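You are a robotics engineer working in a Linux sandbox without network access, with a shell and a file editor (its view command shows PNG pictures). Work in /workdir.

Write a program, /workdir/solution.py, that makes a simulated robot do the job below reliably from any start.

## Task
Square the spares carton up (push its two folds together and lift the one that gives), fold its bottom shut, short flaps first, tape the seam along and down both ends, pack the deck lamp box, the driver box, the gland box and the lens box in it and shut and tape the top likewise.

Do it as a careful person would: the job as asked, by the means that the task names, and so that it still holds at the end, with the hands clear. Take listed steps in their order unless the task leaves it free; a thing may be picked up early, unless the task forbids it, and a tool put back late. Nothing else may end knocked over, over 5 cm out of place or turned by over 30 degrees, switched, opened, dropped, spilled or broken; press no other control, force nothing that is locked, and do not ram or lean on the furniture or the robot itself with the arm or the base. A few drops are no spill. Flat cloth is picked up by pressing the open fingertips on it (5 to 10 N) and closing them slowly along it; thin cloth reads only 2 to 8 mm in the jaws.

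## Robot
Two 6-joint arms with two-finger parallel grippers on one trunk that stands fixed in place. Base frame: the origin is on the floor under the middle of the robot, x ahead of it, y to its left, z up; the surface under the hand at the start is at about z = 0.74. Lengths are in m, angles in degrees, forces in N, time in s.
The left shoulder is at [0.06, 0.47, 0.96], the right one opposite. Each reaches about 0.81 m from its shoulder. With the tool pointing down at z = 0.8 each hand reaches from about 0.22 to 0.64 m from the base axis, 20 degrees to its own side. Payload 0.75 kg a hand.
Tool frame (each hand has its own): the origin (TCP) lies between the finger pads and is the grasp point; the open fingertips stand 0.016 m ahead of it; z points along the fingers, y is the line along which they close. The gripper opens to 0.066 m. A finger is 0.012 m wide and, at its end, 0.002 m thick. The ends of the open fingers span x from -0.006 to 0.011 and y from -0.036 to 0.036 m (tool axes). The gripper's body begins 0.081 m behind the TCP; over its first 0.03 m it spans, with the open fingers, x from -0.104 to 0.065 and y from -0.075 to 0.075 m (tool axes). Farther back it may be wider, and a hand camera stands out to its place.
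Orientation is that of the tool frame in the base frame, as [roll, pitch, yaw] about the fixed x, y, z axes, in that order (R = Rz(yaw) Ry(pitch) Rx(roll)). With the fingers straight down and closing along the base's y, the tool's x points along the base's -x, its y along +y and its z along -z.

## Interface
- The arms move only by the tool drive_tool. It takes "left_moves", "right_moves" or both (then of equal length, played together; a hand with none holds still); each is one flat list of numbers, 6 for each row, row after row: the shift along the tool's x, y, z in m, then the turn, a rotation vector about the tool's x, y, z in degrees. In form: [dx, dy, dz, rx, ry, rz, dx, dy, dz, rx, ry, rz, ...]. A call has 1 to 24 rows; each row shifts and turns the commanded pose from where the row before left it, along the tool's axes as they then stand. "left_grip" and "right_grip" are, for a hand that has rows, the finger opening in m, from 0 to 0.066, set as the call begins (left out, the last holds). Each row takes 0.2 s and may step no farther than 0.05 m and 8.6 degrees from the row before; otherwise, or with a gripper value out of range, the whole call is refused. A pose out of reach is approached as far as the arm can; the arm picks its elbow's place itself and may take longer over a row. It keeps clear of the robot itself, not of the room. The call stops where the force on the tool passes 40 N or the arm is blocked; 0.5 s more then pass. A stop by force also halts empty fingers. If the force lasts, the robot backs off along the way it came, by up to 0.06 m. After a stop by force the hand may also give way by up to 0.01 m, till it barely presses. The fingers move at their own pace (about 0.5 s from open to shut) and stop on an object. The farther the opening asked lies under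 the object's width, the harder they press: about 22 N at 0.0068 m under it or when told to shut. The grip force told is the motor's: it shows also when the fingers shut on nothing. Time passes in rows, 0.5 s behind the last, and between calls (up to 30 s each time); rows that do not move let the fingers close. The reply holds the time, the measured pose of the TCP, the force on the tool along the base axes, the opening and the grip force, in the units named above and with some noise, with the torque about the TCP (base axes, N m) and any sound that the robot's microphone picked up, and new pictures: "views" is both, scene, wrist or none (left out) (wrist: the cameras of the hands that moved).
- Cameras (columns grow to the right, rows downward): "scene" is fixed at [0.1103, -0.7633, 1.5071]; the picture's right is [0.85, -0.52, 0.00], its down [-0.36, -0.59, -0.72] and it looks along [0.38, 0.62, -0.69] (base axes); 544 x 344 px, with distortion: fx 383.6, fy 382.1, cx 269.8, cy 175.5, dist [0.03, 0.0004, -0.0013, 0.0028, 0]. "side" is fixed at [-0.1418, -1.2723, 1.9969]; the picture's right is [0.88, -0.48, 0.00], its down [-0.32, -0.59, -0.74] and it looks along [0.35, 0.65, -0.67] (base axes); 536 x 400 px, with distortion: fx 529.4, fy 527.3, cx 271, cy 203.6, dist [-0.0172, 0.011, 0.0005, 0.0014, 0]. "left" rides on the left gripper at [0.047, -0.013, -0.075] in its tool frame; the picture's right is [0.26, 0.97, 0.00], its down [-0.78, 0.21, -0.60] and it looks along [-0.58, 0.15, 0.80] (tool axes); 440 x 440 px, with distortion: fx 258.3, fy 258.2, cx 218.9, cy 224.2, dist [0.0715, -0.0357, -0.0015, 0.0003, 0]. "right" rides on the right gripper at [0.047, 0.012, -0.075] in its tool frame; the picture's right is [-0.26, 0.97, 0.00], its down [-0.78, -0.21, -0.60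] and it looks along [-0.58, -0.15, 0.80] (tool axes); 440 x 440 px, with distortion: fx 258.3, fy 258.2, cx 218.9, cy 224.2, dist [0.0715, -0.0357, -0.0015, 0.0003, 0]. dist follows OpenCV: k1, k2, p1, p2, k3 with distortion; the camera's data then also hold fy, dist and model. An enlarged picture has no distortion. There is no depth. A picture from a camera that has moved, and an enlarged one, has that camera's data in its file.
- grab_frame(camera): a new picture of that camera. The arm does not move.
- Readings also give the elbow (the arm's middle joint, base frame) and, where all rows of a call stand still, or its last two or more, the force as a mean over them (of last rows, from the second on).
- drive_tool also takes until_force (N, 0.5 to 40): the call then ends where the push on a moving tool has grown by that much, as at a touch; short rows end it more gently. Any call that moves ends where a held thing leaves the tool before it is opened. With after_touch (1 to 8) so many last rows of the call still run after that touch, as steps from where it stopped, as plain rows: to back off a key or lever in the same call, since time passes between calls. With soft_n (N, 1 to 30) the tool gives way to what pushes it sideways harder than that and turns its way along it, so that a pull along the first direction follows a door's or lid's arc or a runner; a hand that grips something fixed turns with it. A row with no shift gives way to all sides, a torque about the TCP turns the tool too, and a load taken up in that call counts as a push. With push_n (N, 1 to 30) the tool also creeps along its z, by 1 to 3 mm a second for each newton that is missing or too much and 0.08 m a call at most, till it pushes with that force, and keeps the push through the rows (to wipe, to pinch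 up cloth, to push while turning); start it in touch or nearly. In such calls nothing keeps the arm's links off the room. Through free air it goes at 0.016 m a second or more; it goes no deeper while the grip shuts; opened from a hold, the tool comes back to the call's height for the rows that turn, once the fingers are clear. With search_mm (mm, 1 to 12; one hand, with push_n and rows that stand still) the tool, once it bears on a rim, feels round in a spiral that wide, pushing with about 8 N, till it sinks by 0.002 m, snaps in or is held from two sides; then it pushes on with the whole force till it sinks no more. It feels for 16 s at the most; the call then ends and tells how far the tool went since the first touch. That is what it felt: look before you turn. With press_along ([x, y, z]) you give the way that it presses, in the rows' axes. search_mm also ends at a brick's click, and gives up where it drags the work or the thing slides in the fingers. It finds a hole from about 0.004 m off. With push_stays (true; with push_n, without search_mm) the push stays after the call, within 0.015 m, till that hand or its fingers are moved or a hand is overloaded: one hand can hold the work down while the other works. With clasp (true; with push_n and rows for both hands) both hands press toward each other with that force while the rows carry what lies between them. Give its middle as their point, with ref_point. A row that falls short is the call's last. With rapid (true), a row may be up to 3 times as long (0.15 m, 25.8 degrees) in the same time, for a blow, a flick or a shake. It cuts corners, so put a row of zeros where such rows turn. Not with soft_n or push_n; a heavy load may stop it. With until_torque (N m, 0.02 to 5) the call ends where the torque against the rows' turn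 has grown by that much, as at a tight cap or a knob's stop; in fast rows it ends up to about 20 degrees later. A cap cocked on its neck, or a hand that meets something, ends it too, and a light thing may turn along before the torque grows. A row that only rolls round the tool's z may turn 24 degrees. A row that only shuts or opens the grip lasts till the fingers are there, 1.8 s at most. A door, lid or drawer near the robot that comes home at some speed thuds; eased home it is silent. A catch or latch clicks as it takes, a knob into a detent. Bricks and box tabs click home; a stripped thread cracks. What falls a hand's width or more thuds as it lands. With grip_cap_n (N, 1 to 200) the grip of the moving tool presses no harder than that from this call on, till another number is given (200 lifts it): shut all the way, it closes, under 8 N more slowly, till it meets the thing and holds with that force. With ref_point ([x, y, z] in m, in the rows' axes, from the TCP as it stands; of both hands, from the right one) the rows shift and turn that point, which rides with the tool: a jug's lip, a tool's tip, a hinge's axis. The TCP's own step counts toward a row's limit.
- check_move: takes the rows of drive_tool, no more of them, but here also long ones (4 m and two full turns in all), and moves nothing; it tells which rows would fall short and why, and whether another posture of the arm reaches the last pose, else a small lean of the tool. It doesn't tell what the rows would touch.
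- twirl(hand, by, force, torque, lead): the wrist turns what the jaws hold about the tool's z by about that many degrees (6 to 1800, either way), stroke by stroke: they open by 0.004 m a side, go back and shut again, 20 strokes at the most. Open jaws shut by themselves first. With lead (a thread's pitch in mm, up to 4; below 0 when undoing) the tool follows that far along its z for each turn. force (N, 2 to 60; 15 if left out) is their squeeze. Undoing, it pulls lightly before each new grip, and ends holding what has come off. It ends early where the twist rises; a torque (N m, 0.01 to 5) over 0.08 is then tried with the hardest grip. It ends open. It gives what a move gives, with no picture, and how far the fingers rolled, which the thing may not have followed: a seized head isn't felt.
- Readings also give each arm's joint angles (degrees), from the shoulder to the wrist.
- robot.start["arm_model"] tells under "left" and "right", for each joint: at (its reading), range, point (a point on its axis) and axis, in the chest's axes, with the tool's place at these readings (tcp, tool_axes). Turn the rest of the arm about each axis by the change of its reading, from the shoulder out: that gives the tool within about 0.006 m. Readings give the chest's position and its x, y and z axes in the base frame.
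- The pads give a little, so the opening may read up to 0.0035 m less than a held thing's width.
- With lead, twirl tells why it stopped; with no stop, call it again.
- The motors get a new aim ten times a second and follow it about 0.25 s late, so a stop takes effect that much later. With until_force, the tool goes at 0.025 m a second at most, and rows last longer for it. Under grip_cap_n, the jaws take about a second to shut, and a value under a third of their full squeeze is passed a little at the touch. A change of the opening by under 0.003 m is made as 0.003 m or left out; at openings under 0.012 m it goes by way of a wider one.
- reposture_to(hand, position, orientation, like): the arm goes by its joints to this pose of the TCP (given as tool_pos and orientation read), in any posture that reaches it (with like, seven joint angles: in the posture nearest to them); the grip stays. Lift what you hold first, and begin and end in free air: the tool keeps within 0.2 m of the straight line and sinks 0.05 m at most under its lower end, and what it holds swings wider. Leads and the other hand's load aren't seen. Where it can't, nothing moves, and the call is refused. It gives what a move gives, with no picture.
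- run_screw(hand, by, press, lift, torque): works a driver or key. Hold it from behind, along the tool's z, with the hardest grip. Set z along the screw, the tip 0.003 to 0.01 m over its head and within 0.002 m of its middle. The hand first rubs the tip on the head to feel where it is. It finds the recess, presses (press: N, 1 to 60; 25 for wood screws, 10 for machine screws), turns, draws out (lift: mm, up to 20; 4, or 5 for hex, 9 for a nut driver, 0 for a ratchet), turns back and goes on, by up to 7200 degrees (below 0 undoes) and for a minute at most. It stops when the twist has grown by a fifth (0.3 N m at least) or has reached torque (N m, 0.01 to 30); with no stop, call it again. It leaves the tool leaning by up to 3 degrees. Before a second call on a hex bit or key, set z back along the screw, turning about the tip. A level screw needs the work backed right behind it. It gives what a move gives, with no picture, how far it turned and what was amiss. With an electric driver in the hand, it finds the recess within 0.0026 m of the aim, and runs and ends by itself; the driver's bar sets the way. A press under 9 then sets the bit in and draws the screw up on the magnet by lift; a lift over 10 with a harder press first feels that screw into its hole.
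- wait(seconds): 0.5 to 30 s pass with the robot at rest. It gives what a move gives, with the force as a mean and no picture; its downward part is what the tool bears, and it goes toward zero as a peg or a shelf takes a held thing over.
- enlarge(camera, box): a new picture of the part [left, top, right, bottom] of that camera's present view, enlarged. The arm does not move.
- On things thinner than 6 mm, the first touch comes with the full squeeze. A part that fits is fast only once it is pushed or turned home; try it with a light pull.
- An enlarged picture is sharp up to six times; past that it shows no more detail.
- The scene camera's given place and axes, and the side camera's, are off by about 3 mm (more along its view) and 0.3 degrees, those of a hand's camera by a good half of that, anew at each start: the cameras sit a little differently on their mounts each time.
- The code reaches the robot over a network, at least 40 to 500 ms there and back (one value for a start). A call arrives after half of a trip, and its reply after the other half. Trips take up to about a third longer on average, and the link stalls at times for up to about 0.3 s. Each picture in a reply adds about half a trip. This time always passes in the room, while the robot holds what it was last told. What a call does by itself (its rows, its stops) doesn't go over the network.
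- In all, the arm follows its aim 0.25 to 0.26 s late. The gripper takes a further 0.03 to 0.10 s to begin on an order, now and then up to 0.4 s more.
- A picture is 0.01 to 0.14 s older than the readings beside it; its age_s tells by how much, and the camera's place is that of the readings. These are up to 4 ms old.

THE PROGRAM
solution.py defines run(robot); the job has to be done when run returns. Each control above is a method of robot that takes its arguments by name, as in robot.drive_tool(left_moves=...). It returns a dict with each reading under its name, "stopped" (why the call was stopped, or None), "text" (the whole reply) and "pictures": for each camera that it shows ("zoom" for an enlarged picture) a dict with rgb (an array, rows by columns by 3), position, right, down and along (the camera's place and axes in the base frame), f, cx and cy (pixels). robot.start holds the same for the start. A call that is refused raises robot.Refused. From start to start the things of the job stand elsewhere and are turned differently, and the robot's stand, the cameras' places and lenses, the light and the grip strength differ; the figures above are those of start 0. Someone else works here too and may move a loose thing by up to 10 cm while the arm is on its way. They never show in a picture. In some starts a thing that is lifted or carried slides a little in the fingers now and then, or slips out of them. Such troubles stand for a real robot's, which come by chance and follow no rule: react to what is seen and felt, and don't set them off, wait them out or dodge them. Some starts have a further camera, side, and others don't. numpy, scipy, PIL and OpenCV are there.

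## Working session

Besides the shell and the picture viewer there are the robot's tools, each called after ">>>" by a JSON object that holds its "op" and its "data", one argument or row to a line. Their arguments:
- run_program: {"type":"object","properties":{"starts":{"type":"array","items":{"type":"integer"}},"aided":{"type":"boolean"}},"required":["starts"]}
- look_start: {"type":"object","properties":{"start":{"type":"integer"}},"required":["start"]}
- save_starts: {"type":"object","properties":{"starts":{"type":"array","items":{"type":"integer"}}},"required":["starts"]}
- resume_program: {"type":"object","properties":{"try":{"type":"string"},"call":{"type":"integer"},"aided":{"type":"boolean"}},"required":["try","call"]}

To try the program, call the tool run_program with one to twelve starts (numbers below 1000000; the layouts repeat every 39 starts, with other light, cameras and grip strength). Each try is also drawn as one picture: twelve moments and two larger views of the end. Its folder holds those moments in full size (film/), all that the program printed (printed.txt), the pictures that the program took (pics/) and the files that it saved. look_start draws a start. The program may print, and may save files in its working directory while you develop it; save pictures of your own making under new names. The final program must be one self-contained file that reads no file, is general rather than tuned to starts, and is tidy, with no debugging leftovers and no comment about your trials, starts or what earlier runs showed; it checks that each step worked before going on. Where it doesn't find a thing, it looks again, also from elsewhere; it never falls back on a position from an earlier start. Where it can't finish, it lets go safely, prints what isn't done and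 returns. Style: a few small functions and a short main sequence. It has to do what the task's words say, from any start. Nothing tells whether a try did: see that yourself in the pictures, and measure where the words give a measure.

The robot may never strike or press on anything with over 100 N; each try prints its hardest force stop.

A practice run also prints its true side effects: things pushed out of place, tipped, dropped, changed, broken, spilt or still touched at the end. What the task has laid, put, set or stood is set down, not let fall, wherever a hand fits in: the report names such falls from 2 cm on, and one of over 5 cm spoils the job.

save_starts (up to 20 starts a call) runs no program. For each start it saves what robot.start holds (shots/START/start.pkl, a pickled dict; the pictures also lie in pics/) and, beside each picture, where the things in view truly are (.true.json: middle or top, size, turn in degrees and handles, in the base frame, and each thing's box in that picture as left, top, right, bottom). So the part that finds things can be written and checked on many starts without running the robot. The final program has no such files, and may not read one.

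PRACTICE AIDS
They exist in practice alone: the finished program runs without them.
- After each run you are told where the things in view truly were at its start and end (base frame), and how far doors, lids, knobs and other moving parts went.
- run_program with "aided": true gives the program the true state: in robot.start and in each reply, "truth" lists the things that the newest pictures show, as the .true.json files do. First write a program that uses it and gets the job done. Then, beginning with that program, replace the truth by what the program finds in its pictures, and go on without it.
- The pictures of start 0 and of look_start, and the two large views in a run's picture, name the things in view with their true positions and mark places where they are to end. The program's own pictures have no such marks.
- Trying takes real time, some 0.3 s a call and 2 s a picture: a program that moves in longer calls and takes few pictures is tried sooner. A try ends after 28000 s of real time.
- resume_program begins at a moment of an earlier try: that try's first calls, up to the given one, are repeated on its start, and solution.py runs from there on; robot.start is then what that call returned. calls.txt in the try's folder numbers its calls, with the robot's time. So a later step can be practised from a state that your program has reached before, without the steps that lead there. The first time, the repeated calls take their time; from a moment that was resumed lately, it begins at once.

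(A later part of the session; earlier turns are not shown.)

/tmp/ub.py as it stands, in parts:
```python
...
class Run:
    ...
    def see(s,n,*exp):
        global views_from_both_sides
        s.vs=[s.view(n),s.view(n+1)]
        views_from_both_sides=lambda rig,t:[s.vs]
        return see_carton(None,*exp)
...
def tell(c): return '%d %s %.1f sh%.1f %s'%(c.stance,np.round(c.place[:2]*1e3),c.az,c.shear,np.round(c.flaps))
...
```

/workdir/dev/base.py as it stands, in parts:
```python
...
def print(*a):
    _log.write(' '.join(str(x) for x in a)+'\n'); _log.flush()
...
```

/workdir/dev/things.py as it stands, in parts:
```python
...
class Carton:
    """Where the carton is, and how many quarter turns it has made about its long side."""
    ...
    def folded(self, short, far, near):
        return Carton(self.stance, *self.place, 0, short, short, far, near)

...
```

View /workdir/pics/t.png

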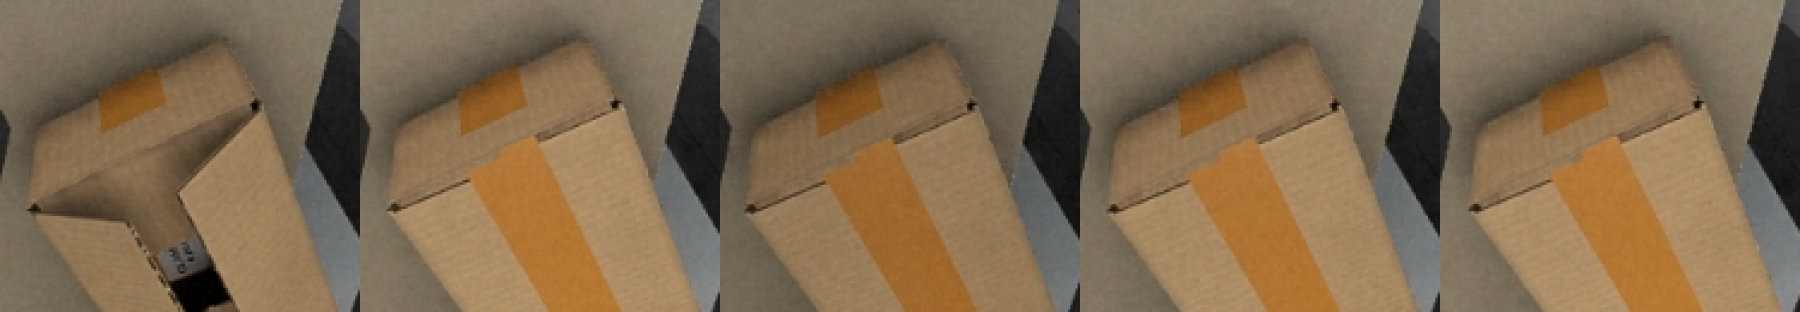

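View /workdir/runs/096_start1088/film.png

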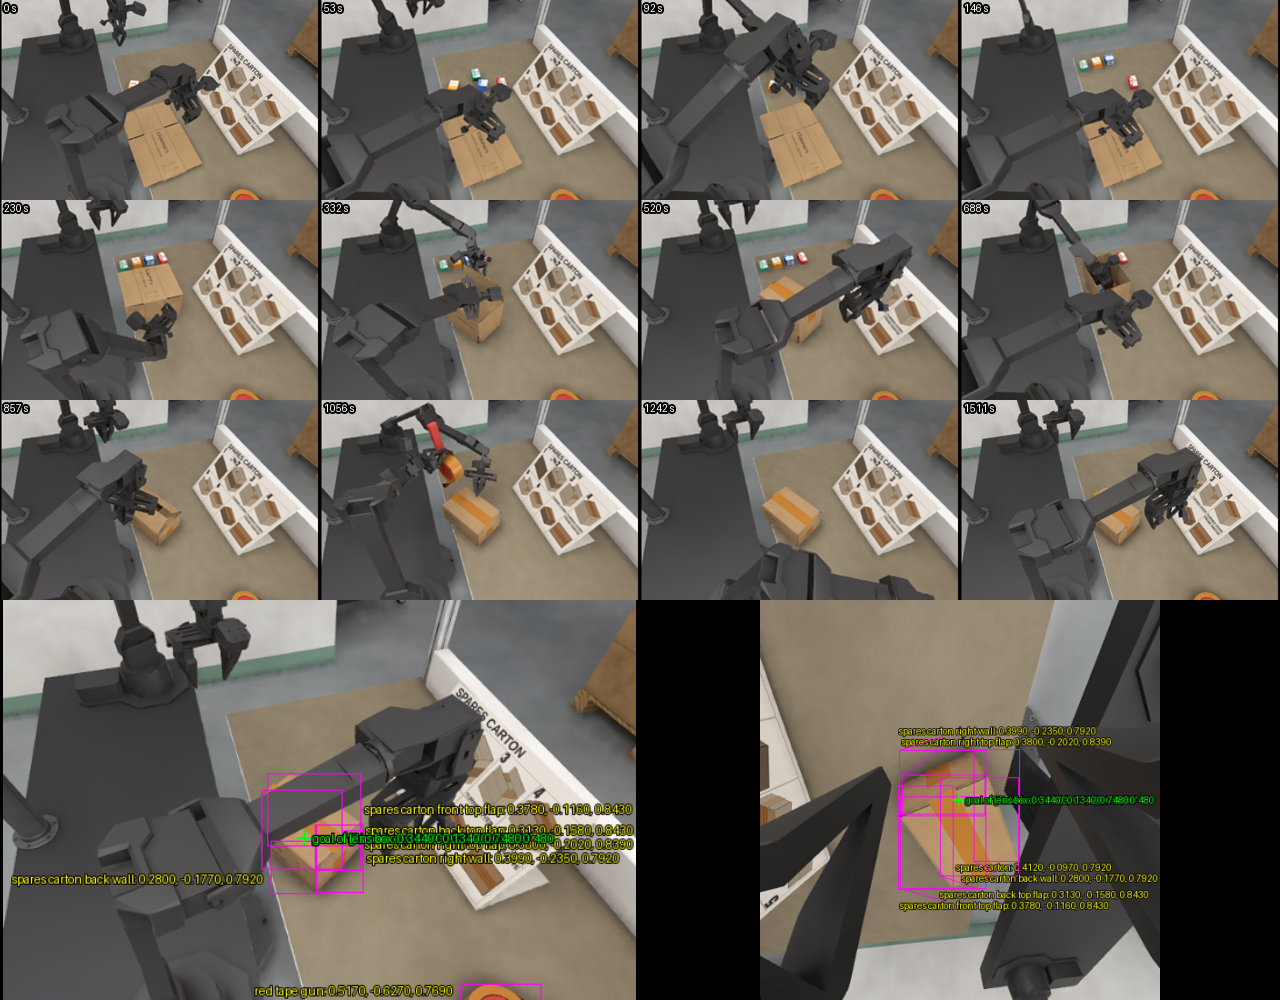

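```bash
cd /workdir; cat dev/aid.py; cat dev/dbg.py; cat dev/l.sh; cat /tmp/h.py; ls runs/095_start12
```

```text
def true_carton(b,stance):
    l,r=vec(*b.T['left wall']['centre']),vec(*b.T['right wall']['centre'])
    return Carton(stance,*(l+r)[:2]/2,azimuth(l-r))
def gun_truth(b,G0):
    t=b.T['red tape gun']; c=vec(*t['centre']); hp=vec(*t['handles'][0])
    mk=lambda w: G0@spin(Y*w[1])@spin(vec(w[0],0,w[2]))
    def res(w):
        G=mk(w)
        return np.r_[(c+G@vec(-0.0935,-0.017,0)-hp)/0.0007,(np.degrees(np.arccos(np.clip(G[2,2],-1,1)))-t['tilt'])/0.4,wrap(azimuth(G[:,0])-t['yaw'])*np.hypot(*G[:2,0])/0.4,w/(1.5,60,3)]
    return c,mk(least_squares(res,np.ones(3)).x)
Q=[0]; RIG=[None]
def wrapf(name):
    def deco(g):
        f=globals()[name]
        globals()[name]=lambda *a,**k:g(f,*a,**k); globals()[name].__name__=name
    return deco
def safe(f):
    try: return f()
    except Exception as e: return ''
@wrapf('best_fit')
def _(f,*a,**k):
    r=f(*a,**k); Q[0]=r[1]; return r
@wrapf('spot_box')
def _(f,n,v,*a):
    p=f(n,v,*a); b=RIG[0]; t=b.T.get(n)
    log('  box#%d'%b.n,n[:4],'hover' if a and a[0] is not None else '',*(('NONE',t and t['centre']) if p is None else (mm(p[:2]),'%.0f'%p[2],'q%.2f'%Q[0],safe(lambda:'err %s %.0f t%d'%(mm(p[:2]-t['centre'][:2]),wrap(p[2]-t['yaw']-(90 if n=='gland box' else 0),90 if 'lamp' in n else 180),t['tilt'])))))
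    return p
@wrapf('spot_gun')
def _(f,v,*a):
    p=f(v,*a); b=RIG[0]; t=b.T.get('red tape gun')
    log('  gun#%d'%b.n,'hover' if a and a[0] is not None else '',*(('NONE q%.2f'%Q[0],t and t['centre']) if p is None else (mm(p[:2]),'%.0f'%p[2],'q%.2f'%Q[0],safe(lambda:'err %s %.0f'%(mm(p[:2]-t['centre'][:2]),wrap(p[2]-t['yaw']))))))
    if p is None and a and t and LENIENT: return vec(*t['centre'][:2],t['yaw'])
    return p
def tell_grip(g): z=g[1][:,2]; return '%s el%.0f'%(mm(g[0]),np.degrees(np.arctan2(-z[2],z[0])))
@wrapf('see_held_gun')
def _(f,b,c):
    try: g=f(b,c)
    except Failed:
        if not LENIENT: raise
        g=None
    if 'red tape gun' not in b.T: log('  held#%d'%b.n,tell_grip(g),'q%.2f'%Q[0]); return g
    p,R=b.at('right'); cc,G=gun_truth(b,R@GUN_GRASP[1].T); t=(G.T@(p-cc),G.T@R); rol=lambda g:R@g[1].T@(ROLLER-g[0])
    log('  held#%d'%b.n,g and tell_grip(g),'q%.2f'%Q[0],'true',tell_grip(t),g and mm(np.array([c.along,c.across,Z])@(rol(g)-rol(t))),'w%.1f'%(b.width('right')*1e3))
    return t if LENIENT and (g is None or norm(rol(g)-rol(t))>0.015) else g
@wrapf('see_flat')
def _(f,b,c):
    c=f(b,c); t=b.T.get('spares carton')
    log('  flat#%d'%b.n,mm(c.place[:2]),'%.1f'%c.az,'q%.2f'%Q[0],safe(lambda:'err %s %.1f'%(mm(c.place[:2]-t['centre'][:2]),wrap(c.az-t['yaw']-180)))); return c
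@wrapf('see_carton')
def _(f,b,*e):
    c=f(b,*e); t=safe(lambda:true_carton(b,c.stance))
    log('  carton#%d'%b.n,c.stance,mm(c.place[:2]),'%.1f'%c.az,np.round(c.flaps if c.stance%2 else c.shear).astype(int),'q%.2f'%Q[0],t and 'err %s %.1f'%(mm(c.place[:2]-t.place[:2]),c.az-t.az),state(dict(truth=b.T.values())).split(' c[')[0]); return c
@wrapf('is_taped')
def _(f,b,c):
    r=f(b,c); log('  taped#%d'%b.n,r,np.round(b.shares,2)); return r
def true_roller(b,c):
    cc,G=gun_truth(b,b.at('right')[1]@GUN_GRASP[1].T); t=true_carton(b,c.stance)
    return np.array([t.along,t.across,Z])@(cc+G@ROLLER-t.at(0,0,t.rim+0.002)),np.degrees(np.arcsin(G[2,2]))
@wrapf('off_seam')
def _(f,v,c,p):
    b=RIG[0]; r=None; b.mem['roller']=p; pickle.dump((c.stance,c.place,p),open('roller%03d.pkl'%b.n,'wb'))
    try: r=f(v,c,p); return r
    finally: log('  off#%d'%b.n,r and round(r*1e3),'seam %.0f/%.2f tape %.0f/%.2f'%tuple(vec(*v.scores)*(1e3,1,1e3,1)),safe(lambda:'true %s %.0f'%(mm(true_roller(b,c)[0]),true_roller(b,c)[1])))
@wrapf('tried')
def _(f,b,step,*a):
    log(' >#%d t%.0f'%(b.n,b.reading['t']),getattr(step,'__name__','carry'),*[x for x in a if isinstance(x,str)]); return f(b,step,*a)
@wrapf('clear_hands')
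def _(f,b): log('  CLEAR',sys.exc_info()[1]); return f(b)
@wrapf('tape_second_end')
def _(f,b,r):
    f(b,r); log('  ends',b.heard[-40:])
_nudge=Roller.nudge
def _n2(s,along=0.0,height=0.0):
    r=_nudge(s,along,height); NUD.append('%.0f/%.0f%s%s'%(s.row[0]*1e3,s.row[1]*1e3,'r' if r else '',' w%.1f'%(s.rig.width('right')*1e3) if s.rig.width('right')>0.0223 else '')); return r
Roller.nudge=_n2; NUD=[]
@wrapf('return_gun')
def _(f,b): log('  nudges',', '.join(NUD),'| across',*ACR); NUD.clear(); ACR.clear(); return f(b)
_go=Roller.go; ACR=[]
def _g2(s,*a,**k):
    r=_go(s,*a,**k); x=safe(lambda:'%.0f'%(true_roller(s.rig,s.carton)[0][1]*1e3))
    if not ACR or ACR[-1]!=x: ACR.append(x)
    return r
Roller.go=_g2
LENIENT=False
def cur(b): return Carton(*b.mem['c'])
def keep(b,c): b.mem['c']=(c.stance,*c.place,c.shear,*c.flaps)
def s_cal(b):
    p=calibrate(b); t=b.T.get('spares carton'); keep(b,Carton(LYING,*p+(0,0,90),-90))
    log('  flat',mm(p[:2]),safe(lambda:'err %s %.1f'%(mm(p[:2]-t['centre'][:2]),p[2]-t['yaw']-90)))
def PL(b): return Places(b.mem['edge'])
def s_park(b): b.mem['edge']=find_table_edge(b); log('  edge %.3f'%b.mem['edge']); park_boxes(b,PL(b))
def stage(f,*a):
    def s(b): keep(b,f(b,cur(b),*[getattr(PL(b),n) if n else PL(b) for n in a]))
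    s.__name__=f.__name__; return s
@wrapf('boxes_inside')
def _(f,b,c):
    r=f(b,c); log('  inside#%d'%b.n,len(r),np.round(list(b.shares.values()),3)); return r
def s_packed(b):
    c=true_carton(b,UPRIGHT)
    for m in BOXES:
        d=vec(*b.T[m]['centre'])-c.at(0,0,0); log('   ',m[:4],mm((d@c.along,d@c.across,d[2])),round(wrap(b.T[m]['yaw']-c.az,90)),b.T[m]['tilt'])
ALL=[s_cal,s_park,stage(open_up,'squaring'),stage(turn_over,'bottom_up'),stage(bring,'taping'),stage(fold_shut,'taping'),stage(tape,'taping'),
     stage(turn_over,'on_side','upright'),stage(bring,'packing'),stage(pack_boxes,''),lambda b:safe(lambda:s_packed(b)),stage(bring,'taping'),stage(fold_shut,'taping'),stage(tape,'taping')]
def gun_state(b): t=b.T['red tape gun']; return '%s y%d t%d h%s'%(mm(t['centre']),t['yaw'],t['tilt'],mm(t['handles'][0]))
@wrapf('spot_handle')
def _(f,vs,near):
    r=f(vs,near); b=RIG[0]; pickle.dump(near,open('near%03d.pkl'%b.n,'wb'))
    log('  handle#%d'%b.n,mm(near),r and '%s %s zz%.2f q%.2f'%(mm(r[0]),r[1][:,0].round(2),r[1][2,2],Q[0]),r and safe(lambda:'err %s'%mm(r[0]-0.0045*r[1][:,0]-b.T['red tape gun']['handles'][0])),safe(lambda:gun_state(b))); return r
@wrapf('fetch_gun')
def _(f,b,h):
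    try: return f(b,h)
    finally: log('  fetched#%d'%b.n,safe(lambda:gun_state(b)))


# ---- DEV
import glob, json, pickle, copy, os, sys, traceback
np.set_printoptions(precision=3,suppress=True,linewidth=170)
_log=open('log.txt','w')
def log(*a):
    _log.write(' '.join(str(x) for x in a)+'\n'); _log.flush()
def truth(r):
    return {t['name'].replace('spares carton ',''):t for t in r.get('truth',[])}
def state(r):
    T=truth(r); o=[]
    for k,v in sorted(T.items()):
        if 'now' in v and abs(v['now'])>2 and k!='back wall' and not (k=='left wall' and 'right wall' in T): o.append('%s %.0f'%(''.join(w[0] for w in k.split()),v['now']))
    c=T.get('spares carton')
    return '| '+' '.join(o)+(' c%s y%d t%d'%(str(c['centre']).replace(' ',''),c['yaw'],c['tilt']) if c else '')
def mm(v): return str(np.round(np.array(v)*1e3).astype(int).tolist()).replace(' ','')
class Dev(Rig):
    quiet=True; tag=''
    def __init__(s,robot):
        super().__init__(robot); s.hist=[]; s.T={}; s.mem={}; s.n=0; s.used=[]
        r=s.reading
        if r['t']>0:
            best=None
            for f in sorted(glob.glob('../*/hist.pkl'))[::-1][:60]:
                for e in pickle.load(open(f,'rb')):
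                    d=abs(e['t']-r['t'])*0.01+sum(np.abs(np.array(r[h+'_tool_pos'])-e[h]).sum() for h in HANDS)
                    if best is None or d<=best[0]+1e-9 and (f==best[2] or d<best[0]-1e-9): best=(d,e,f)
            e=best[1]; log('resumed %.4f'%best[0],best[2],'call',e['n']); s.mem=e['mem']; s.T=e['T']; s.n=e['n']
            for h in HANDS: s.arms[h].__dict__.update(e['arms'][h])
        s.note()
    def note(s):
        r=s.reading; s.T.update(truth(r))
        s.hist.append(copy.deepcopy(dict(t=r['t'],n=s.n,left=r['left_tool_pos'],right=r['right_tool_pos'],used=s.used,q={h:np.delete(r[h+'_joint angles'],2) for h in HANDS},F={h:r[h+'_ft_force']+r[h+'_ft_torque'] for h in HANDS},arms={h:s.arms[h].__dict__ for h in HANDS},mem=s.mem,T=s.T)))
    def flush(s): pickle.dump(s.hist,open('hist.pkl','wb'))
    def call(s,name,**k):
        try: r=super().call(name,**k)
        except s.robot.Refused as e: 'no way' in str(e) or log('   ! refused',str(e)[:160]); raise
        s.n+=1; s.T.update(truth(r))
        for l in r['text'].split('\n'):
            if 'reach' in l or 'sound' in l or 'hear' in l and l.replace('rip','').replace('snap','').strip(' ,')!='heard:': log('   ! #%d'%s.n,l[:150])
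        if name=='wait': s.note()
        return r
    def tell(s,hands,what=''):
        r=s.reading; s.used=list(hands); s.note()
        if not s.quiet or r['stopped']: log('#%d%s'%(s.n,what),*['%s%s e%s F%s%s'%(h[0].upper(),mm(s.at(h)[0]),mm(s.at(h)[0]-s.goal(h)[0]),mm(s.force(h)/1e3),'' if s.width(h)>0.065 else ' w%.0f'%(s.width(h)*1e3)) for h in hands],(r['stopped'] or '')[:170],state(r))
    def move(s,**k):
        for h in HANDS:
            if h in k:
                m=leeway(h,[s.goal(h)]+(k[h] if isinstance(k[h],list) else [k[h]]),s.arms[h].q)
                if m<2: log('   ! leeway',h,m)
        try: super().move(**k)
        finally: s.tell([h for h in HANDS if h in k])
    def swing(s,hand,q):
        try: super().swing(hand,q)
        finally:
            if s.hist[-1]['n']!=s.n: s.tell([hand],' jump')
        d=joints_in(s.reading,hand)+s.arms[hand].errors[:6]-q
        if np.abs(d).max()>5: log('   ! swing off',d.round())
    def look(s,camera):
        r=s.robot.grab_frame(camera=camera); s.T.update(truth(r)); s.n+=1
        v=q=None
        if camera in HANDS: q=joints_in(s.reading,camera); v=View(r['pictures'][camera],camera,q,s.arms[camera].casts); v.correct(s.arms[camera].errors)
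        pickle.dump(dict(cam=camera,pic=r['pictures'][camera],q=q,errors=None if q is None else s.arms[camera].errors,T=s.T,n=s.n,mem=s.mem,tag=s.tag,hands={h:s.at(h) for h in HANDS}),open('look%03d.pkl'%s.n,'wb'))
        return v
    def sv(s,n,r,c='zoom'):
        p=r['pictures'][c]
        cv2.imwrite(n+'.png', p['rgb'][:,:,::-1])
        json.dump({k:(v.tolist() if hasattr(v,'tolist') else v) for k,v in p.items() if k!='rgb'},open(n+'.json','w'))
    def snap(s,n,cam):
        r=s.robot.grab_frame(camera=cam); s.n+=1; s.sv(n,r,cam); s.T.update(truth(r)); return r
    def zoom(s,n,cam,P,half=0.2):
        c=s.mem.get(cam) if cam in ('scene','side') else None
        if c is None:
            c=s.robot.grab_frame(camera=cam)['pictures'][cam]; s.n+=1
            if cam in ('scene','side'): s.mem[cam]={**c,'rgb':np.zeros(c['rgb'].shape[:2]+(0,))}
        d=np.array(P,float)-c['position']; z=d@c['along']
        u,v=c['cx']+c['f']*(d@c['right'])/z, c['cy']+c['f']*(d@c['down'])/z
        H,W=c['rgb'].shape[:2]; half=min(half*c['f']/norm(d),W/2); hh=half*H/W
        u=min(max(u,half),W-half); v=min(max(v,hh),H-hh)
        r=s.robot.enlarge(camera=cam,box=[int(u-half),int(v-hh),int(u+half),int(v+hh)]); s.n+=1; s.sv(n,r); s.T.update(truth(r)); return r
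def stages(robot,*fs):
    b=RIG[0]=Dev(robot)
    try:
        for f in fs:
            b.tag=f.__name__; log('==',f.__name__,'after call',b.n,'t',b.reading['t']); f(b); b.note(); b.flush()
    except Exception: log(*[l.strip()[:110] for l in traceback.format_exc().split('\n') if l[:4]!='    '][2:])
    b.flush()
#!/bin/bash
# l.sh run start [from-pattern]
f=/workdir/runs/$1_start$2/log.txt; sed -n "/${3:-==}/,\$p" $f | grep -v "heard: rip" | awk '/box#/{ if ($0 ~ /NONE/ || $0 !~ /q0\.[89]|q1\./ || $0 ~ /err \[-?[0-9][0-9][0-9]?,-?[0-9][0-9]/) print; next} {print}' | sed 's/File "solution.py", line [0-9]*, in //g; s/(the readings are.*one//; s/the commanded pose is now the measured one//' | cut -c1-230
import sys,pickle,numpy as np
exec(open('/workdir/dev/lab.py').read())
H=pickle.load(open('/workdir/runs/'+sys.argv[1]+'/hist.pkl','rb'))
a,b=int(sys.argv[2]),int(sys.argv[3]); I=lambda v,s=1:str(np.round(np.array(v)*s).astype(int).tolist()).replace(' ','')
last=None
for e in H:
    if a<=e['n']<=b and e['n']!=last:
        last=e['n']; o=[]
        for h in e['used']:
            A=e['arms'][h]; p=corrected(h,e['q'][h],A['errors'],(np.array(e[h]),np.eye(3)))[0]
            o.append('%s%s e%s F%s'%(h[0].upper(),I(p,1e3),I(p-A['goal'][0],1e3),I(e['F'][h][:3])))
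        for n in sys.argv[4:]:
            for k,t in e['T'].items():
                if k.startswith(n): o.append('%s%s%s'%(''.join(w[0] for w in k.split()),I(t['centre'],1e3),' %.0f'%t['now'] if 'now' in t else ' y%d t%d'%(t['yaw'],t['tilt'])))
        print(e['n'],'%.0f'%e['t'],*o)
calls.txt
film
film.png
hist.pkl
log.txt
look004.pkl
look006.pkl
look008.pkl
look010.pkl
look012.pkl
look014.pkl
look016.pkl
look019.pkl
look021.pkl
look023.pkl
look025.pkl
look027.pkl
look029.pkl
look032.pkl
look034.pkl
look036.pkl
look047.pkl
look049.pkl
look058.pkl
look068.pkl
look094.pkl
look096.pkl
look098.pkl
look109.pkl
look111.pkl
look114.pkl
look115.pkl
look132.pkl
look133.pkl
look150.pkl
look151.pkl
look163.pkl
look164.pkl
look172.pkl
look173.pkl
look185.pkl
look186.pkl
look207.pkl
look208.pkl
look231.pkl
look232.pkl
look234.pkl
look236.pkl
look248.pkl
look253.pkl
look258.pkl
look260.pkl
look262.pkl
look273.pkl
look275.pkl
look299.pkl
look301.pkl
look303.pkl
look305.pkl
look307.pkl
look309.pkl
look311.pkl
look313.pkl
look315.pkl
look317.pkl
look319.pkl
look321.pkl
look323.pkl
look325.pkl
look337.pkl
look339.pkl
look351.pkl
look355.pkl
look356.pkl
look358.pkl
look359.pkl
look371.pkl
look372.pkl
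look384.pkl
look385.pkl
look393.pkl
look394.pkl
look397.pkl
look400.pkl
look411.pkl
look412.pkl
look415.pkl
look418.pkl
look431.pkl
look432.pkl
look435.pkl
look438.pkl
look450.pkl
look451.pkl
look454.pkl
look457.pkl
look469.pkl
look470.pkl
look473.pkl
look481.pkl
look482.pkl
look495.pkl
look496.pkl
look522.pkl
look523.pkl
look549.pkl
look550.pkl
look552.pkl
look554.pkl
look566.pkl
look571.pkl
look576.pkl
look578.pkl
look588.pkl
look620.pkl
look623.pkl
look624.pkl
look626.pkl
look627.pkl
look633.pkl
look634.pkl
look636.pkl
look638.pkl
look649.pkl
look654.pkl
look659.pkl
look670.pkl
look700.pkl
look703.pkl
look704.pkl
look706.pkl
look707.pkl
near325.pkl
pics
printed.txt
roller258.pkl
roller260.pkl
roller262.pkl
roller273.pkl
roller275.pkl
roller576.pkl
roller578.pkl
roller588.pkl
roller659.pkl
roller670.pkl
solution.py
```

```bash
cd /workdir; for d in runs/095_* runs/094_* runs/093_*; do [ -f $d/log.txt ] || continue; echo "== ${d#runs/}"; grep -E "nudges|taped#" $d/log.txt | sed 's/| across.*//; s/ w2[0-9]\.[0-9]//g; s/\/-46//g' | sed -E 's/, (-10[0-9]|-9[0-9])\/[0-9-]+.*//' | cut -c1-120 | tr '\n' ';' ; echo; done
```

```text
== 095_start10
  nudges -127, -124, -121, -118, -115, -112r;  taped#310 True [1. 1. 1.];  nudges -127, -124, -121, -118, -115, -112r;  taped#577 True [1. 1. 1.];
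== 095_start1046
  nudges -127, -124, -121, -118, -115r;  taped#333 True [1. 1. 1.];
== 095_start1048
  nudges -127, -124, -121, -118, -115r;  taped#282 True [1. 1. 1.];  nudges -127, -124, -121, -118, -115r;  taped#570 False [1.   0.12 1.  ];  nudges -127, -124, -121, -118, -115r;  taped#639 True [1. 1. 1.];
== 095_start12
  nudges -127, -124, -121, -118, -115, -112r;  nudges  ;  taped#359 True [1. 1. 1.];  nudges -127, -124, -121, -118, -115r;  taped#627 False [1.   0.12 1.  ];  nudges -127, -124, -121, -118, -115, -112r;  taped#707 True [1. 1. 1.];
== 095_start16
  nudges -127, -124, -121, -118, -115r;  taped#327 True [1. 1. 1.];  nudges -127, -124, -121, -118, -115, -112r;  taped#703 True [1. 1. 1.];
== 095_start19
  nudges -127, -124, -121, -118, -115, -112r;  taped#324 True [1. 1. 1.];  nudges -127, -124, -121, -118, -115, -112r;  taped#635 True [1. 1. 1.];
== 095_start2
  nudges -127, -124, -121, -118, -115r;  taped#298 True [1. 1. 1.];  nudges -127, -124, -121, -118, -115, -112r;  taped#774 True [1. 1. 1.];
== 095_start21
  nudges -127, -124, -121, -118, -115r;  taped#277 True [1. 1. 1.];  nudges -127, -124, -121, -118r;  taped#595 True [1. 1. 1.];
== 095_start23
  nudges -127, -124, -121, -118, -115, -112r;  taped#308 True [1. 1. 1.];  nudges -127, -124, -121, -118, -115, -112r;  taped#563 True [1. 1. 1.];
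== 095_start25
  nudges -127, -124, -121, -118, -115r;  taped#272 True [1. 1. 1.];  nudges -127, -124, -121, -118, -115r;  taped#541 True [1. 1. 1.];
== 095_start5
  nudges -127, -124, -121, -118, -115r;  taped#403 True [1. 1. 1.];  nudges -127, -124, -121, -118, -115, -112r;  taped#855 True [1. 1. 1.];
== 095_start8
  nudges -127, -124, -121, -118, -115r;  taped#300 True [1. 1. 1.];  nudges -127, -124, -121, -118, -115r;  taped#627 True [1. 1. 1.];
== 094_start1014
  nudges -127, -124, -121, -118, -115, -112r;  taped#332 True [1. 1. 1.];  nudges -127, -124, -121, -118, -115, -112r;  taped#664 True [1. 1. 1.];
== 094_start1021
  nudges -127, -124, -121, -118, -115, -112r;  taped#343 True [1. 1. 1.];
== 094_start1028
  nudges -127, -124, -121, -118, -115, -112r;  taped#311 True [1. 1. 1.];  nudges  ;  nudges -127, -124, -121, -118, -115, -112r;  taped#655 True [1. 1. 1.];
== 094_start1029
  nudges -127, -124, -121, -118, -115, -112r;  taped#308 True [1. 1. 1.];  nudges -127, -124, -121, -118, -115r;  taped#639 True [1. 1. 1.];
== 094_start1036
  nudges -127, -124, -121, -118, -115, -112r;  taped#276 True [1. 1. 1.];  nudges -127, -124, -121, -118, -115, -112r;  taped#628 True [1. 1. 1.];
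== 094_start1038
  nudges -127, -124, -121, -118, -115r;  taped#349 True [1. 1. 1.];  nudges -127, -124, -121, -118, -115r;  taped#676 True [1. 1. 1.];
== 094_start1040
  nudges -127, -124, -121, -118, -115r;  taped#318 True [1. 1. 1.];
== 094_start1041
  nudges -127, -124, -121, -118, -115, -112r;  taped#335 True [1. 1. 1.];
== 094_start1046
  nudges -127, -124, -121, -118r;  taped#344 True [1. 1. 1.];
== 094_start1048
  nudges -127, -124, -121, -118, -115r;  nudges  ;  nudges  ;  nudges  ;
== 094_start1050
  nudges -127, -124, -121, -118, -115r;  taped#307 True [1. 1. 1.];  nudges  ;  taped#680 False [0.43 0.   0.  ];  nudges -127, -124, -121, -118, -115r;  taped#750 True [1. 1. 1.];
== 094_start1052
  nudges -127, -124, -121, -118r;  taped#347 True [1. 1. 1.];  nudges -127, -124, -121, -118, -115r;  taped#689 False [1.   0.25 1.  ];  nudges -127, -124, -121, -118, -115, -112r;  taped#777 True [1. 1. 1.];
```

```bash
cd /workdir; cat > /tmp/z2.py <<'E'
exec(open('/tmp/ub.py').read())
r=Run('096_start1088'); print(r.err); print(r.N)
for n in (541,597,673,750,827,905):
    if n+1 in r.N:
        c=r.see(n,Carton(3,0.345,-0.135,118).folded(88,90,90),Carton(3,0.345,-0.135,118).folded(88,48,48)); print(n,tell(c))
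E
time python3 /tmp/z2.py; cat dev/survey.py
```

```text
cal [ 0.342 -0.158  4.735] 12 [-0.5    0.211  0.176  0.019  1.637 -3.774  0.004 -0.001  0.003 -0.001  0.001 -0.003] [ 1.675  1.121 -1.413 -3.818 -1.98  -2.761 -0.004  0.    -0.001  0.001  0.001 -0.001]
{'left': array([-0.5  ,  0.211,  0.176,  0.019,  1.637, -3.774,  0.004, -0.001,  0.003, -0.001,  0.001, -0.003]), 'right': array([ 1.675,  1.121, -1.413, -3.818, -1.98 , -2.761, -0.004,  0.   , -0.001,  0.001,  0.001, -0.001])}
[4, 7, 9, 12, 14, 17, 19, 23, 25, 28, 31, 33, 36, 40, 42, 44, 56, 58, 71, 83, 118, 121, 123, 134, 136, 138, 141, 142, 158, 159, 180, 181, 195, 196, 206, 207, 220, 221, 244, 245, 271, 272, 274, 276, 292, 298, 310, 312, 344, 347, 348, 351, 352, 365, 366, 379, 380, 388, 389, 392, 395, 407, 408, 411, 414, 426, 427, 430, 433, 446, 447, 450, 453, 465, 466, 469, 477, 478, 491, 492, 514, 515, 541, 542, 544, 546, 559, 565, 595, 597, 598, 600, 601, 603, 605, 619, 625, 637, 639, 670, 673, 674, 676, 677, 679, 681, 696, 702, 713, 715, 747, 750, 751, 753, 754, 756, 759, 773, 779, 790, 792, 824, 827, 828, 830, 831, 833, 836, 850, 857, 868, 870, 902, 905, 906, 908, 909]
541 3 [ 352. -136.] 118.6 sh3.6 [88. 88. 53. 54.]
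597 3 [ 351. -136.] 118.6 sh3.6 [88. 88. 54. 56.]
673 3 [ 351. -136.] 118.5 sh2.9 [88. 88. 90. 90.]
750 3 [ 352. -138.] 118.6 sh3.5 [88. 88. 90. 90.]
827 3 [ 352. -139.] 118.6 sh3.4 [88. 88. 90. 90.]
905 3 [ 352. -138.] 118.6 sh3.4 [88. 88. 90. 90.]


# ------------------------------------------------------------------ survey

FLAP = 0.076
ERROR_SIZES = vec(0.9, 0.6, 0.6, 2.7, 2.7, 2.7, 0.005, 0.005, 0.003, 0.0018, 0.0018, 0.0018)


def flat_model(place):
    """The flat carton; its place is that of the middle of its lower long wall."""
    middle, f, u = vec(*place[:2], TABLE), heading(place[2]), heading(place[2] + 90)
    return np.array([panel(middle - half * f + start * u + low * Z, 2 * half * f, length * u + rise * Z)
                     for half, start, low, length, rise in (
                         (0.127, -0.108, 0.002, 0.216, 0), (0.123, -0.036, 0.0105, 0.142, -0.005),
                         (0.127, -0.258, 0.011, 0.216, 0.002), (0.123, -0.256, 0.006, 0.142, -0.005),
                         (0.05, -0.261, 0.007, 0.372, -0.003))])


def flat_middle(place):
    return vec(*place[:2], TABLE) - 0.075 * heading(place[2] + 90)


def plan(views, images, height, cell, low=(0.05, -0.9), high=(0.8, 0.45)):
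    """The images as seen from above on a level, and the places of the cells."""
    places = np.stack(np.meshgrid(*[np.arange(a, b, cell) for a, b in zip(low, high)], TABLE + height), -1)[:, :, 0]
    values = np.array([view.sample(image, places) for view, image in zip(views, images)])
    known = np.isfinite(values).sum(0)
    return np.where(known, np.nansum(values, 0) / np.maximum(known, 1), np.nan), places


def find_patch(seen, places, size, yaws):
    """Middle and turn of the rectangle that best fits what is seen from above."""
    cell = places[0, 1, 0] - places[0, 0, 0]
    half = int(0.8 * max(size) / cell)
    x, y = np.meshgrid(*[np.arange(-half, half + 1) * cell] * 2)
    best = (-np.inf,)
    for yaw in yaws:
        beyond = np.maximum(np.abs(x * cos(yaw) + y * sin(yaw)) - size[0] / 2,
                            np.abs(y * cos(yaw) - x * sin(yaw)) - size[1] / 2)
        kernel = (beyond < 0) * 2.0 - (beyond < 0.2 * min(size))
        score = cv2.filter2D(np.nan_to_num(seen - 0.5), -1, kernel / (beyond < 0).sum())
        best = max(best, (score.max(), *places.reshape(-1, 3)[score.argmax()][:2], yaw))
    return vec(*best[1:])


def spot_flat(views):
    rough = find_patch(*plan(views, [view.card() for view in views], 0.01, 0.01), (0.25, 0.37), range(-48, 60, 6))
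    return rough + 0.075 * heading(rough[2] + 90)


def viewing_pose(hand, target, az, el, roll, distance):
    """Tool pose from which the hand's camera sees the target, above the fingers, from that direction."""
    sight = vec(-0.7, -0.15 * MIRROR[hand], 0.7)
    axes = aim(az, el, roll) @ spin(unit(np.cross(sight, Z)) * np.degrees(np.arccos(unit(sight)[2])))
    return target - axes @ (unit(sight) * distance + vec(0.047, 0.012 * MIRROR[hand], -0.075)), axes


def nearest_viewing_pose(hand, target, az, el, distance):
    """The pose with the most similar view that the arm reaches with ease."""
    def reached(change):
        pose = viewing_pose(hand, target, az + change[0], el + change[1], 0, distance + change[2] / 400)
        return pose if stretch(hand, pose) < REACH - 0.015 and best_posture(hand, [pose])[0] > 5 else None

    changes = sorted(itertools.product(range(-60, 61, 10), range(-24, 13, 6), range(-16, 81, 16)), key=norm)
    for pose in filter(None, map(reached, changes)):
        return pose
    raise Failed(f"a place is out of the {hand} camera's sight")


def viewpoints(hand, target, count):
    """Poses in free air that see the target with the wrist in the most different postures."""
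    options = []
    for turn, el, roll, distance in itertools.product((-50, -25, 0, 25, 50), (42, 58, 75), range(-135, 225, 45),
                                                      (0.36, 0.44, 0.52)):
        pose = viewing_pose(hand, target, azimuth(target - SHOULDER[hand]) + turn, el, roll, distance)
        wrist = pose[0] - HAND * pose[1][:, 2]
        room, q = best_posture(hand, [pose])
        if room > 10 and abs(q[4]) > 20 and min(pose[0][2] + 0.06, wrist[2]) > 0.99 and 0.22 < pose[0][0] < 0.47 > wrist[0]:
            options.append((np.r_[q, distance * 500, el], pose))
    chosen = [min(options, key=lambda o: o[0][6] - o[0][7])]
    while len(chosen) < count:
        chosen.append(max(options, key=lambda o: min(norm((o[0] - c[0])[3:6] * (1, 1.5, 0.7)) for c in chosen)
                          - 0.6 * o[0][6] + o[0][7]))
    return [pose for _, pose in sorted(chosen, key=lambda o: o[0][5])]


def arm_errors(views, place):
    """Errors of both arms, and the flat carton's place, that make the views fitted to it agree."""
    middle, sizes = flat_middle(place), np.concatenate([ERROR_SIZES, ERROR_SIZES, (0.05, 0.05, 10)])
    seen = [view.camera() for view in views]

    def misfit(x):
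        values, parts = x * sizes, [x]
        for view, (eye, axes) in zip(views, seen):
            view.correct(values[:12] if view.hand == "left" else values[12:24])
            turn = view.axes @ axes.T
            error = np.concatenate([turn_of(turn @ spin(-Z * values[26])) / 0.6,
                                    (view.eye + turn @ (middle - eye) - flat_middle(place + values[24:])) / 0.0015])
            parts.append(error / (1 + error @ error / 12) ** 0.25)
        return np.concatenate(parts)

    x = least_squares(misfit, np.zeros(27)).x
    agreeing = np.linalg.norm(misfit(x)[27:].reshape(-1, 6), axis=1) < 5
    return (x * sizes)[:12], (x * sizes)[12:24], place + (x * sizes)[24:], agreeing


def loose_fit(view, place):
    """Fit a view of an uncalibrated hand to the flat carton."""
    view.doubt, image, tries = np.repeat((4, 0.02), 3), view.card(), []
    for guess in (place, spot_flat([view])):
        eye, axes = view.camera(np.zeros(6))
        turn = spin(Z * (place[2] - guess[2]))
        shift = flat_middle(place) + turn @ (eye - flat_middle(guess)) - eye
        view.off = np.concatenate([turn_of(turn), shift])
        tries.append((fit([view], [image], flat_model, place, np.full(3, 1e-6))[1] - 0.01 * len(tries), view.off))
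    quality, view.off = max(tries, key=lambda t: t[0])
    view.doubt = np.repeat((0.5, 0.002), 3)
    return quality


def calibrate(rig):
    """Find the flat carton and, from pictures of it, how far the arms truly are from their readings."""
    for hand in HANDS:
        rig.reposture(hand, HOME[hand])
    for az, el in ((20, 66), (45, 60), (0, 60)):
        rig.reposture("right", viewing_pose("right", vec(0.38, -0.28, TABLE), az, el, 0, 0.47))
        place, views = spot_flat([rig.look("right")]), []
        for hand in ("right", "left"):
            for pose in viewpoints(hand, flat_middle(place), 6):
                rig.reposture(hand, pose)
                views.append(rig.look(hand))
            rig.reposture(hand, HOME[hand])
        good = [view for view in views if loose_fit(view, place) > 0.85]
        *errors, place, agreeing = arm_errors(good, place)
        if all(sum(view.hand == hand for view in itertools.compress(good, agreeing)) >= 4 for hand in HANDS):
            for hand, values in zip(HANDS, errors):
                rig.arms[hand].errors = values
                rig.arms[hand].reset(rig.reading)
            return place
    raise Failed("the flat carton wasn't found")
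real	0m10.973s
user	0m10.830s
sys	0m0.127s
```

```bash
cd /workdir; python3 - <<'E'
import cv2,numpy as np
ims=[cv2.imread('runs/096_start1088/film/'+f) for f in ('09_1056s.png','10_1242s.png')]
print(ims[0].shape)
ims=[cv2.resize(i[110:270,180:340],None,fx=4.5,fy=4.5,interpolation=cv2.INTER_CUBIC) for i in ims]
cv2.imwrite('pics/t.png',np.hstack(ims))
E
```

```text
(400, 640, 3)
```

View /workdir/pics/t.png

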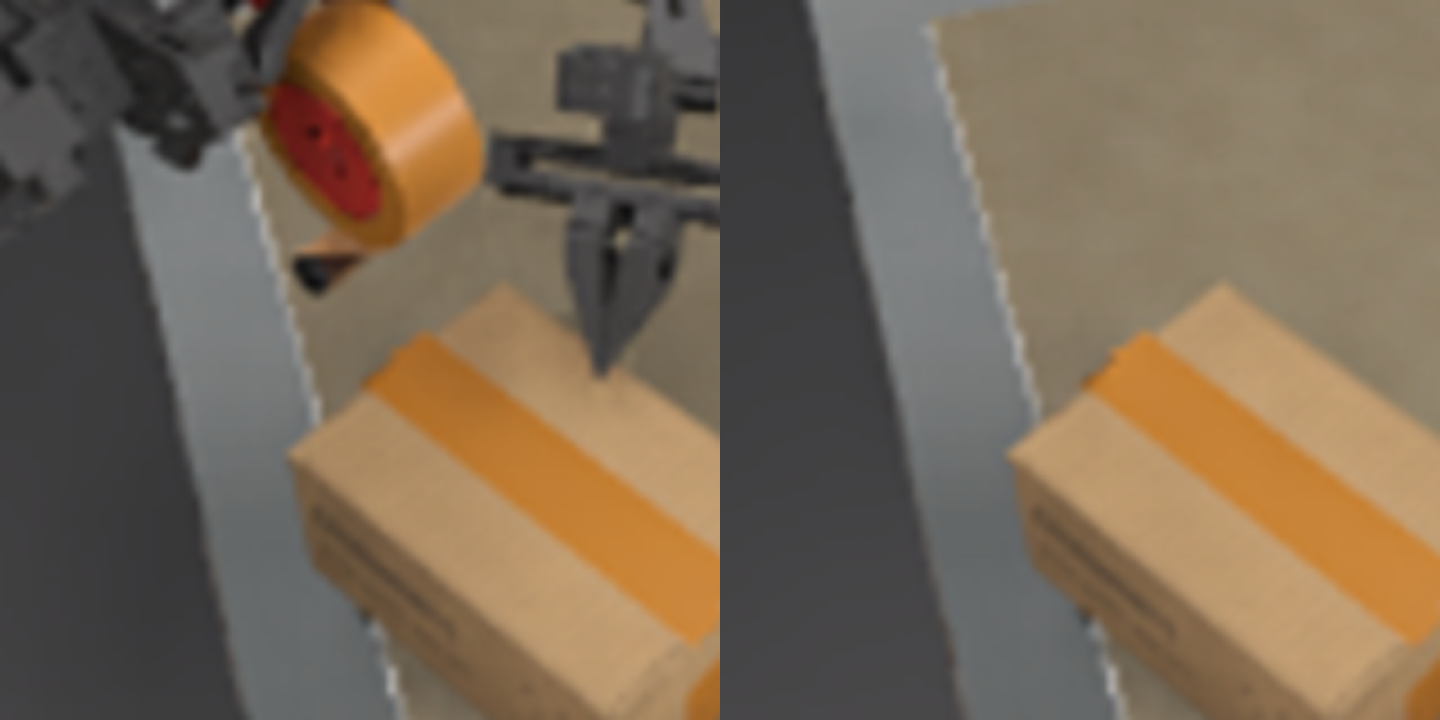

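```bash
cd /workdir; python3 - <<'E'
import cv2,numpy as np
ims=[cv2.imread('runs/096_start1088/film/'+f) for f in ('09_1056s.png','10_1242s.png')]
ims=[cv2.resize(i[180:320,230:380],None,fx=4,fy=4,interpolation=cv2.INTER_CUBIC) for i in ims]
cv2.imwrite('pics/t.png',np.hstack(ims))
E
grep -n "" runs/096_start1088/calls.txt | awk '$2>=1030 && $2<=1060' | head -3; python3 /tmp/h.py 095_start12 571 592 "red tape" "spares carton" | cut -c1-160
```

```text
580:580 1031.5 s drive_tool
581:581 1033.9 s drive_tool
582:582 1039.4 s drive_tool
572 1041 L[312,-129,955] e[-1,1,1] F[0,-1,2] rtg[446,-419,954] y120 t88 sc[383,-116,792] y-65 t90
573 1042 L[313,-130,920] e[0,0,1] F[1,0,2] rtg[446,-419,953] y120 t88 sc[383,-116,792] y-65 t90
574 1045 L[314,-141,861] e[3,-11,36] F[0,1,18] rtg[445,-419,953] y120 t87 sc[383,-116,792] y-65 t90
575 1046 R[454,-435,1003] e[0,0,0] F[0,-1,0] rtg[449,-418,957] y115 t90 sc[383,-116,792] y-65 t90
577 1047 R[454,-435,1001] e[0,0,-2] F[0,0,-9] rtg[446,-418,955] y119 t88 sc[383,-116,792] y-65 t90
579 1049 R[463,-443,859] e[-2,-1,0] F[-3,0,-1] rtg[446,-414,823] y121 t83 sc[383,-116,792] y-65 t90
580 1050 R[457,-425,858] e[1,0,0] F[3,-1,-9] rtg[441,-396,822] y121 t83 sc[383,-116,792] y-65 t90
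581 1051 R[457,-424,859] e[2,-1,0] F[3,-1,-10] rtg[441,-394,823] y121 t83 sc[383,-116,792] y-65 t90
582 1052 R[456,-424,860] e[2,-4,1] F[4,-3,-10] rtg[440,-394,823] y120 t83 sc[383,-116,792] y-65 t90
583 1053 R[456,-423,861] e[3,-6,2] F[5,-4,-8] rtg[441,-394,824] y120 t83 sc[383,-116,792] y-65 t90
584 1054 R[456,-422,861] e[5,-8,3] F[5,-5,-7] rtg[441,-394,824] y120 t84 sc[383,-116,792] y-65 t90
586 1064 R[376,-273,1052] e[0,-1,0] F[-4,-3,-4] rtg[385,-289,1003] y-158 t88 sc[383,-116,792] y-65 t90
587 1065 R[376,-273,1052] e[0,-1,0] F[-4,-4,-4] rtg[386,-289,1004] y-159 t88 sc[383,-116,792] y-65 t90
589 1066 R[376,-270,1046] e[1,2,7] F[1,1,2] rtg[387,-286,997] y160 t89 sc[383,-116,792] y-65 t90
590 1067 R[377,-271,1044] e[1,1,12] F[0,0,10] rtg[387,-285,996] y115 t90 sc[383,-116,792] y-65 t90
591 1069 R[354,-226,1044] e[1,-1,11] F[-1,-3,5] rtg[365,-240,996] y118 t90 sc[383,-116,792] y-65 t90
592 1073 L[361,-78,875] e[-3,0,2] F[-7,7,1] rtg[364,-237,994] y118 t90 sc[383,-116,792] y-65 t90
```

View /workdir/pics/t.png

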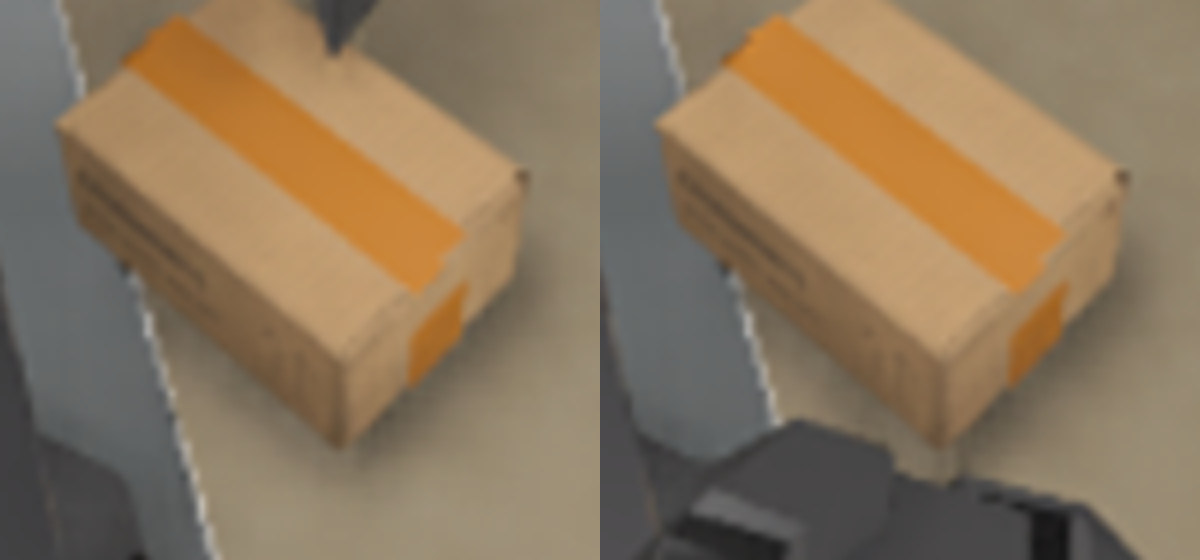

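```bash
cd /workdir; python3 /tmp/ua.py 096_start1084 "[n for n in N if n>690]" 8 0.5 | tr -d '\n'; echo; awk '$1>=640 {printf "%s:%.1f%s ", $1,$2-p,(substr($4,1,5)=="drive"?"":substr($4,1,2)); } {p=$2}' runs/096_start1084/calls.txt
```

```text
[694, 697, 698, 700, 701, 711, 712, 715, 717, 726, 728, 730, 732, 734, 736, 738, 740, 742, 750, 752, 754, 756, 758, 760, 762, 764, 766, 773, 775, 777, 780, 782, 784, 786, 788, 790, 797, 799, 801, 803, 805, 807, 809, 811, 813, 821, 823, 825, 827, 829, 831, 833, 835, 837, 844, 846, 848, 850, 853, 855, 857, 859, 861, 868, 870, 872, 874, 876, 878, 880, 882, 884, 891, 894, 896, 898, 900, 902, 904, 906, 908, 915, 917, 919, 921, 923, 925, 927, 929, 931]
640:3.0 641:0.5gr 642:0.7gr 643:4.1 644:0.6gr 645:6.6 646:0.5gr 647:2.8 648:3.8 649:3.2 650:2.5 651:1.7 652:1.6 653:3.4re 654:2.0 655:0.5gr 656:7.1 657:0.5gr 658:6.0 659:0.5gr 660:5.5 661:0.5gr 662:5.8 663:0.5gr 664:6.9 665:0.5gr 666:3.2 667:0.5gr 668:2.4 669:0.5gr 670:2.7re 671:0.5gr 672:4.1 673:2.4 674:1.6 675:1.2 676:3.0 677:1.7re 678:0.4gr 679:6.7 680:0.5gr 681:5.8 682:0.5gr 683:5.0 684:0.5gr 685:5.7 686:0.5gr 687:6.5 688:0.5gr 689:3.2 690:0.5gr 691:2.5 692:0.4gr 693:2.8re 694:0.5gr 695:4.1 696:2.4 697:1.7 698:1.2 699:2.9 700:1.7re 701:0.5gr 702:6.5 703:0.6gr 704:5.8 705:0.6gr 706:4.8 707:0.4gr 708:5.7 709:0.5gr 710:6.4 711:0.5gr 712:3.2 713:0.5gr 714:2.4 715:0.5gr 716:2.6re 717:0.5gr 718:4.3 719:2.5 720:1.6 721:1.2 722:3.0 723:1.7re 724:0.5gr 725:7.3 726:0.5gr 727:6.0 728:0.5gr 729:5.2 730:0.5gr 731:6.1 732:0.5gr 733:7.5 734:0.5gr 735:3.2 736:0.5gr 737:2.5 738:0.6gr 739:2.7re 740:0.5gr 741:4.7 742:2.5 743:1.6 744:1.2 745:3.0 746:1.7re 747:0.5gr 748:8.1 749:0.4gr 750:6.2 751:0.5gr 752:5.6 753:0.5gr 754:6.1 755:0.5gr 756:7.2 757:0.5gr 758:3.2 759:0.5gr 760:2.5 761:0.6gr 762:2.7re 763:0.5gr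 764:4.6 765:2.4 766:1.6 767:1.2 768:2.9 769:1.7re 770:0.5gr 771:6.9 772:0.5gr 773:6.3 774:0.5gr 775:5.5 776:0.5gr 777:6.0 778:0.5gr 779:7.4 780:0.4gr 781:3.3 782:0.5gr 783:2.6 784:0.5gr 785:2.8re 786:0.5gr 787:4.5 788:2.4 789:1.6 790:1.1 791:3.0 792:1.8re 793:0.5gr 794:8.5 795:0.4gr 796:6.0 797:0.6gr 798:5.4 799:0.5gr 800:6.4 801:0.5gr 802:6.7 803:0.5gr 804:3.2 805:0.6gr 806:2.4 807:0.5gr 808:2.8re 809:0.4gr 810:4.7 811:2.3 812:1.6 813:1.3 814:3.0 815:1.7re 816:0.4gr 817:8.5 818:0.5gr 819:6.3 820:0.5gr 821:5.2 822:0.4gr 823:6.2 824:0.4gr 825:7.3 826:0.5gr 827:3.4 828:0.4gr 829:2.4 830:0.6gr 831:2.7re 832:0.4gr 833:4.8 834:2.4 835:1.6 836:1.2 837:3.0 838:1.7re 839:0.5gr 840:8.3 841:0.5gr 842:6.5 843:0.5gr 844:5.5 845:0.5gr 846:6.3 847:0.5gr 848:7.6 849:0.4gr 850:3.3 851:0.5gr 852:2.5 853:0.5gr 854:2.6re 855:0.5gr 856:4.9 857:2.4 858:1.6 859:1.1 860:3.0 861:1.5 862:1.7 863:2.9 
```

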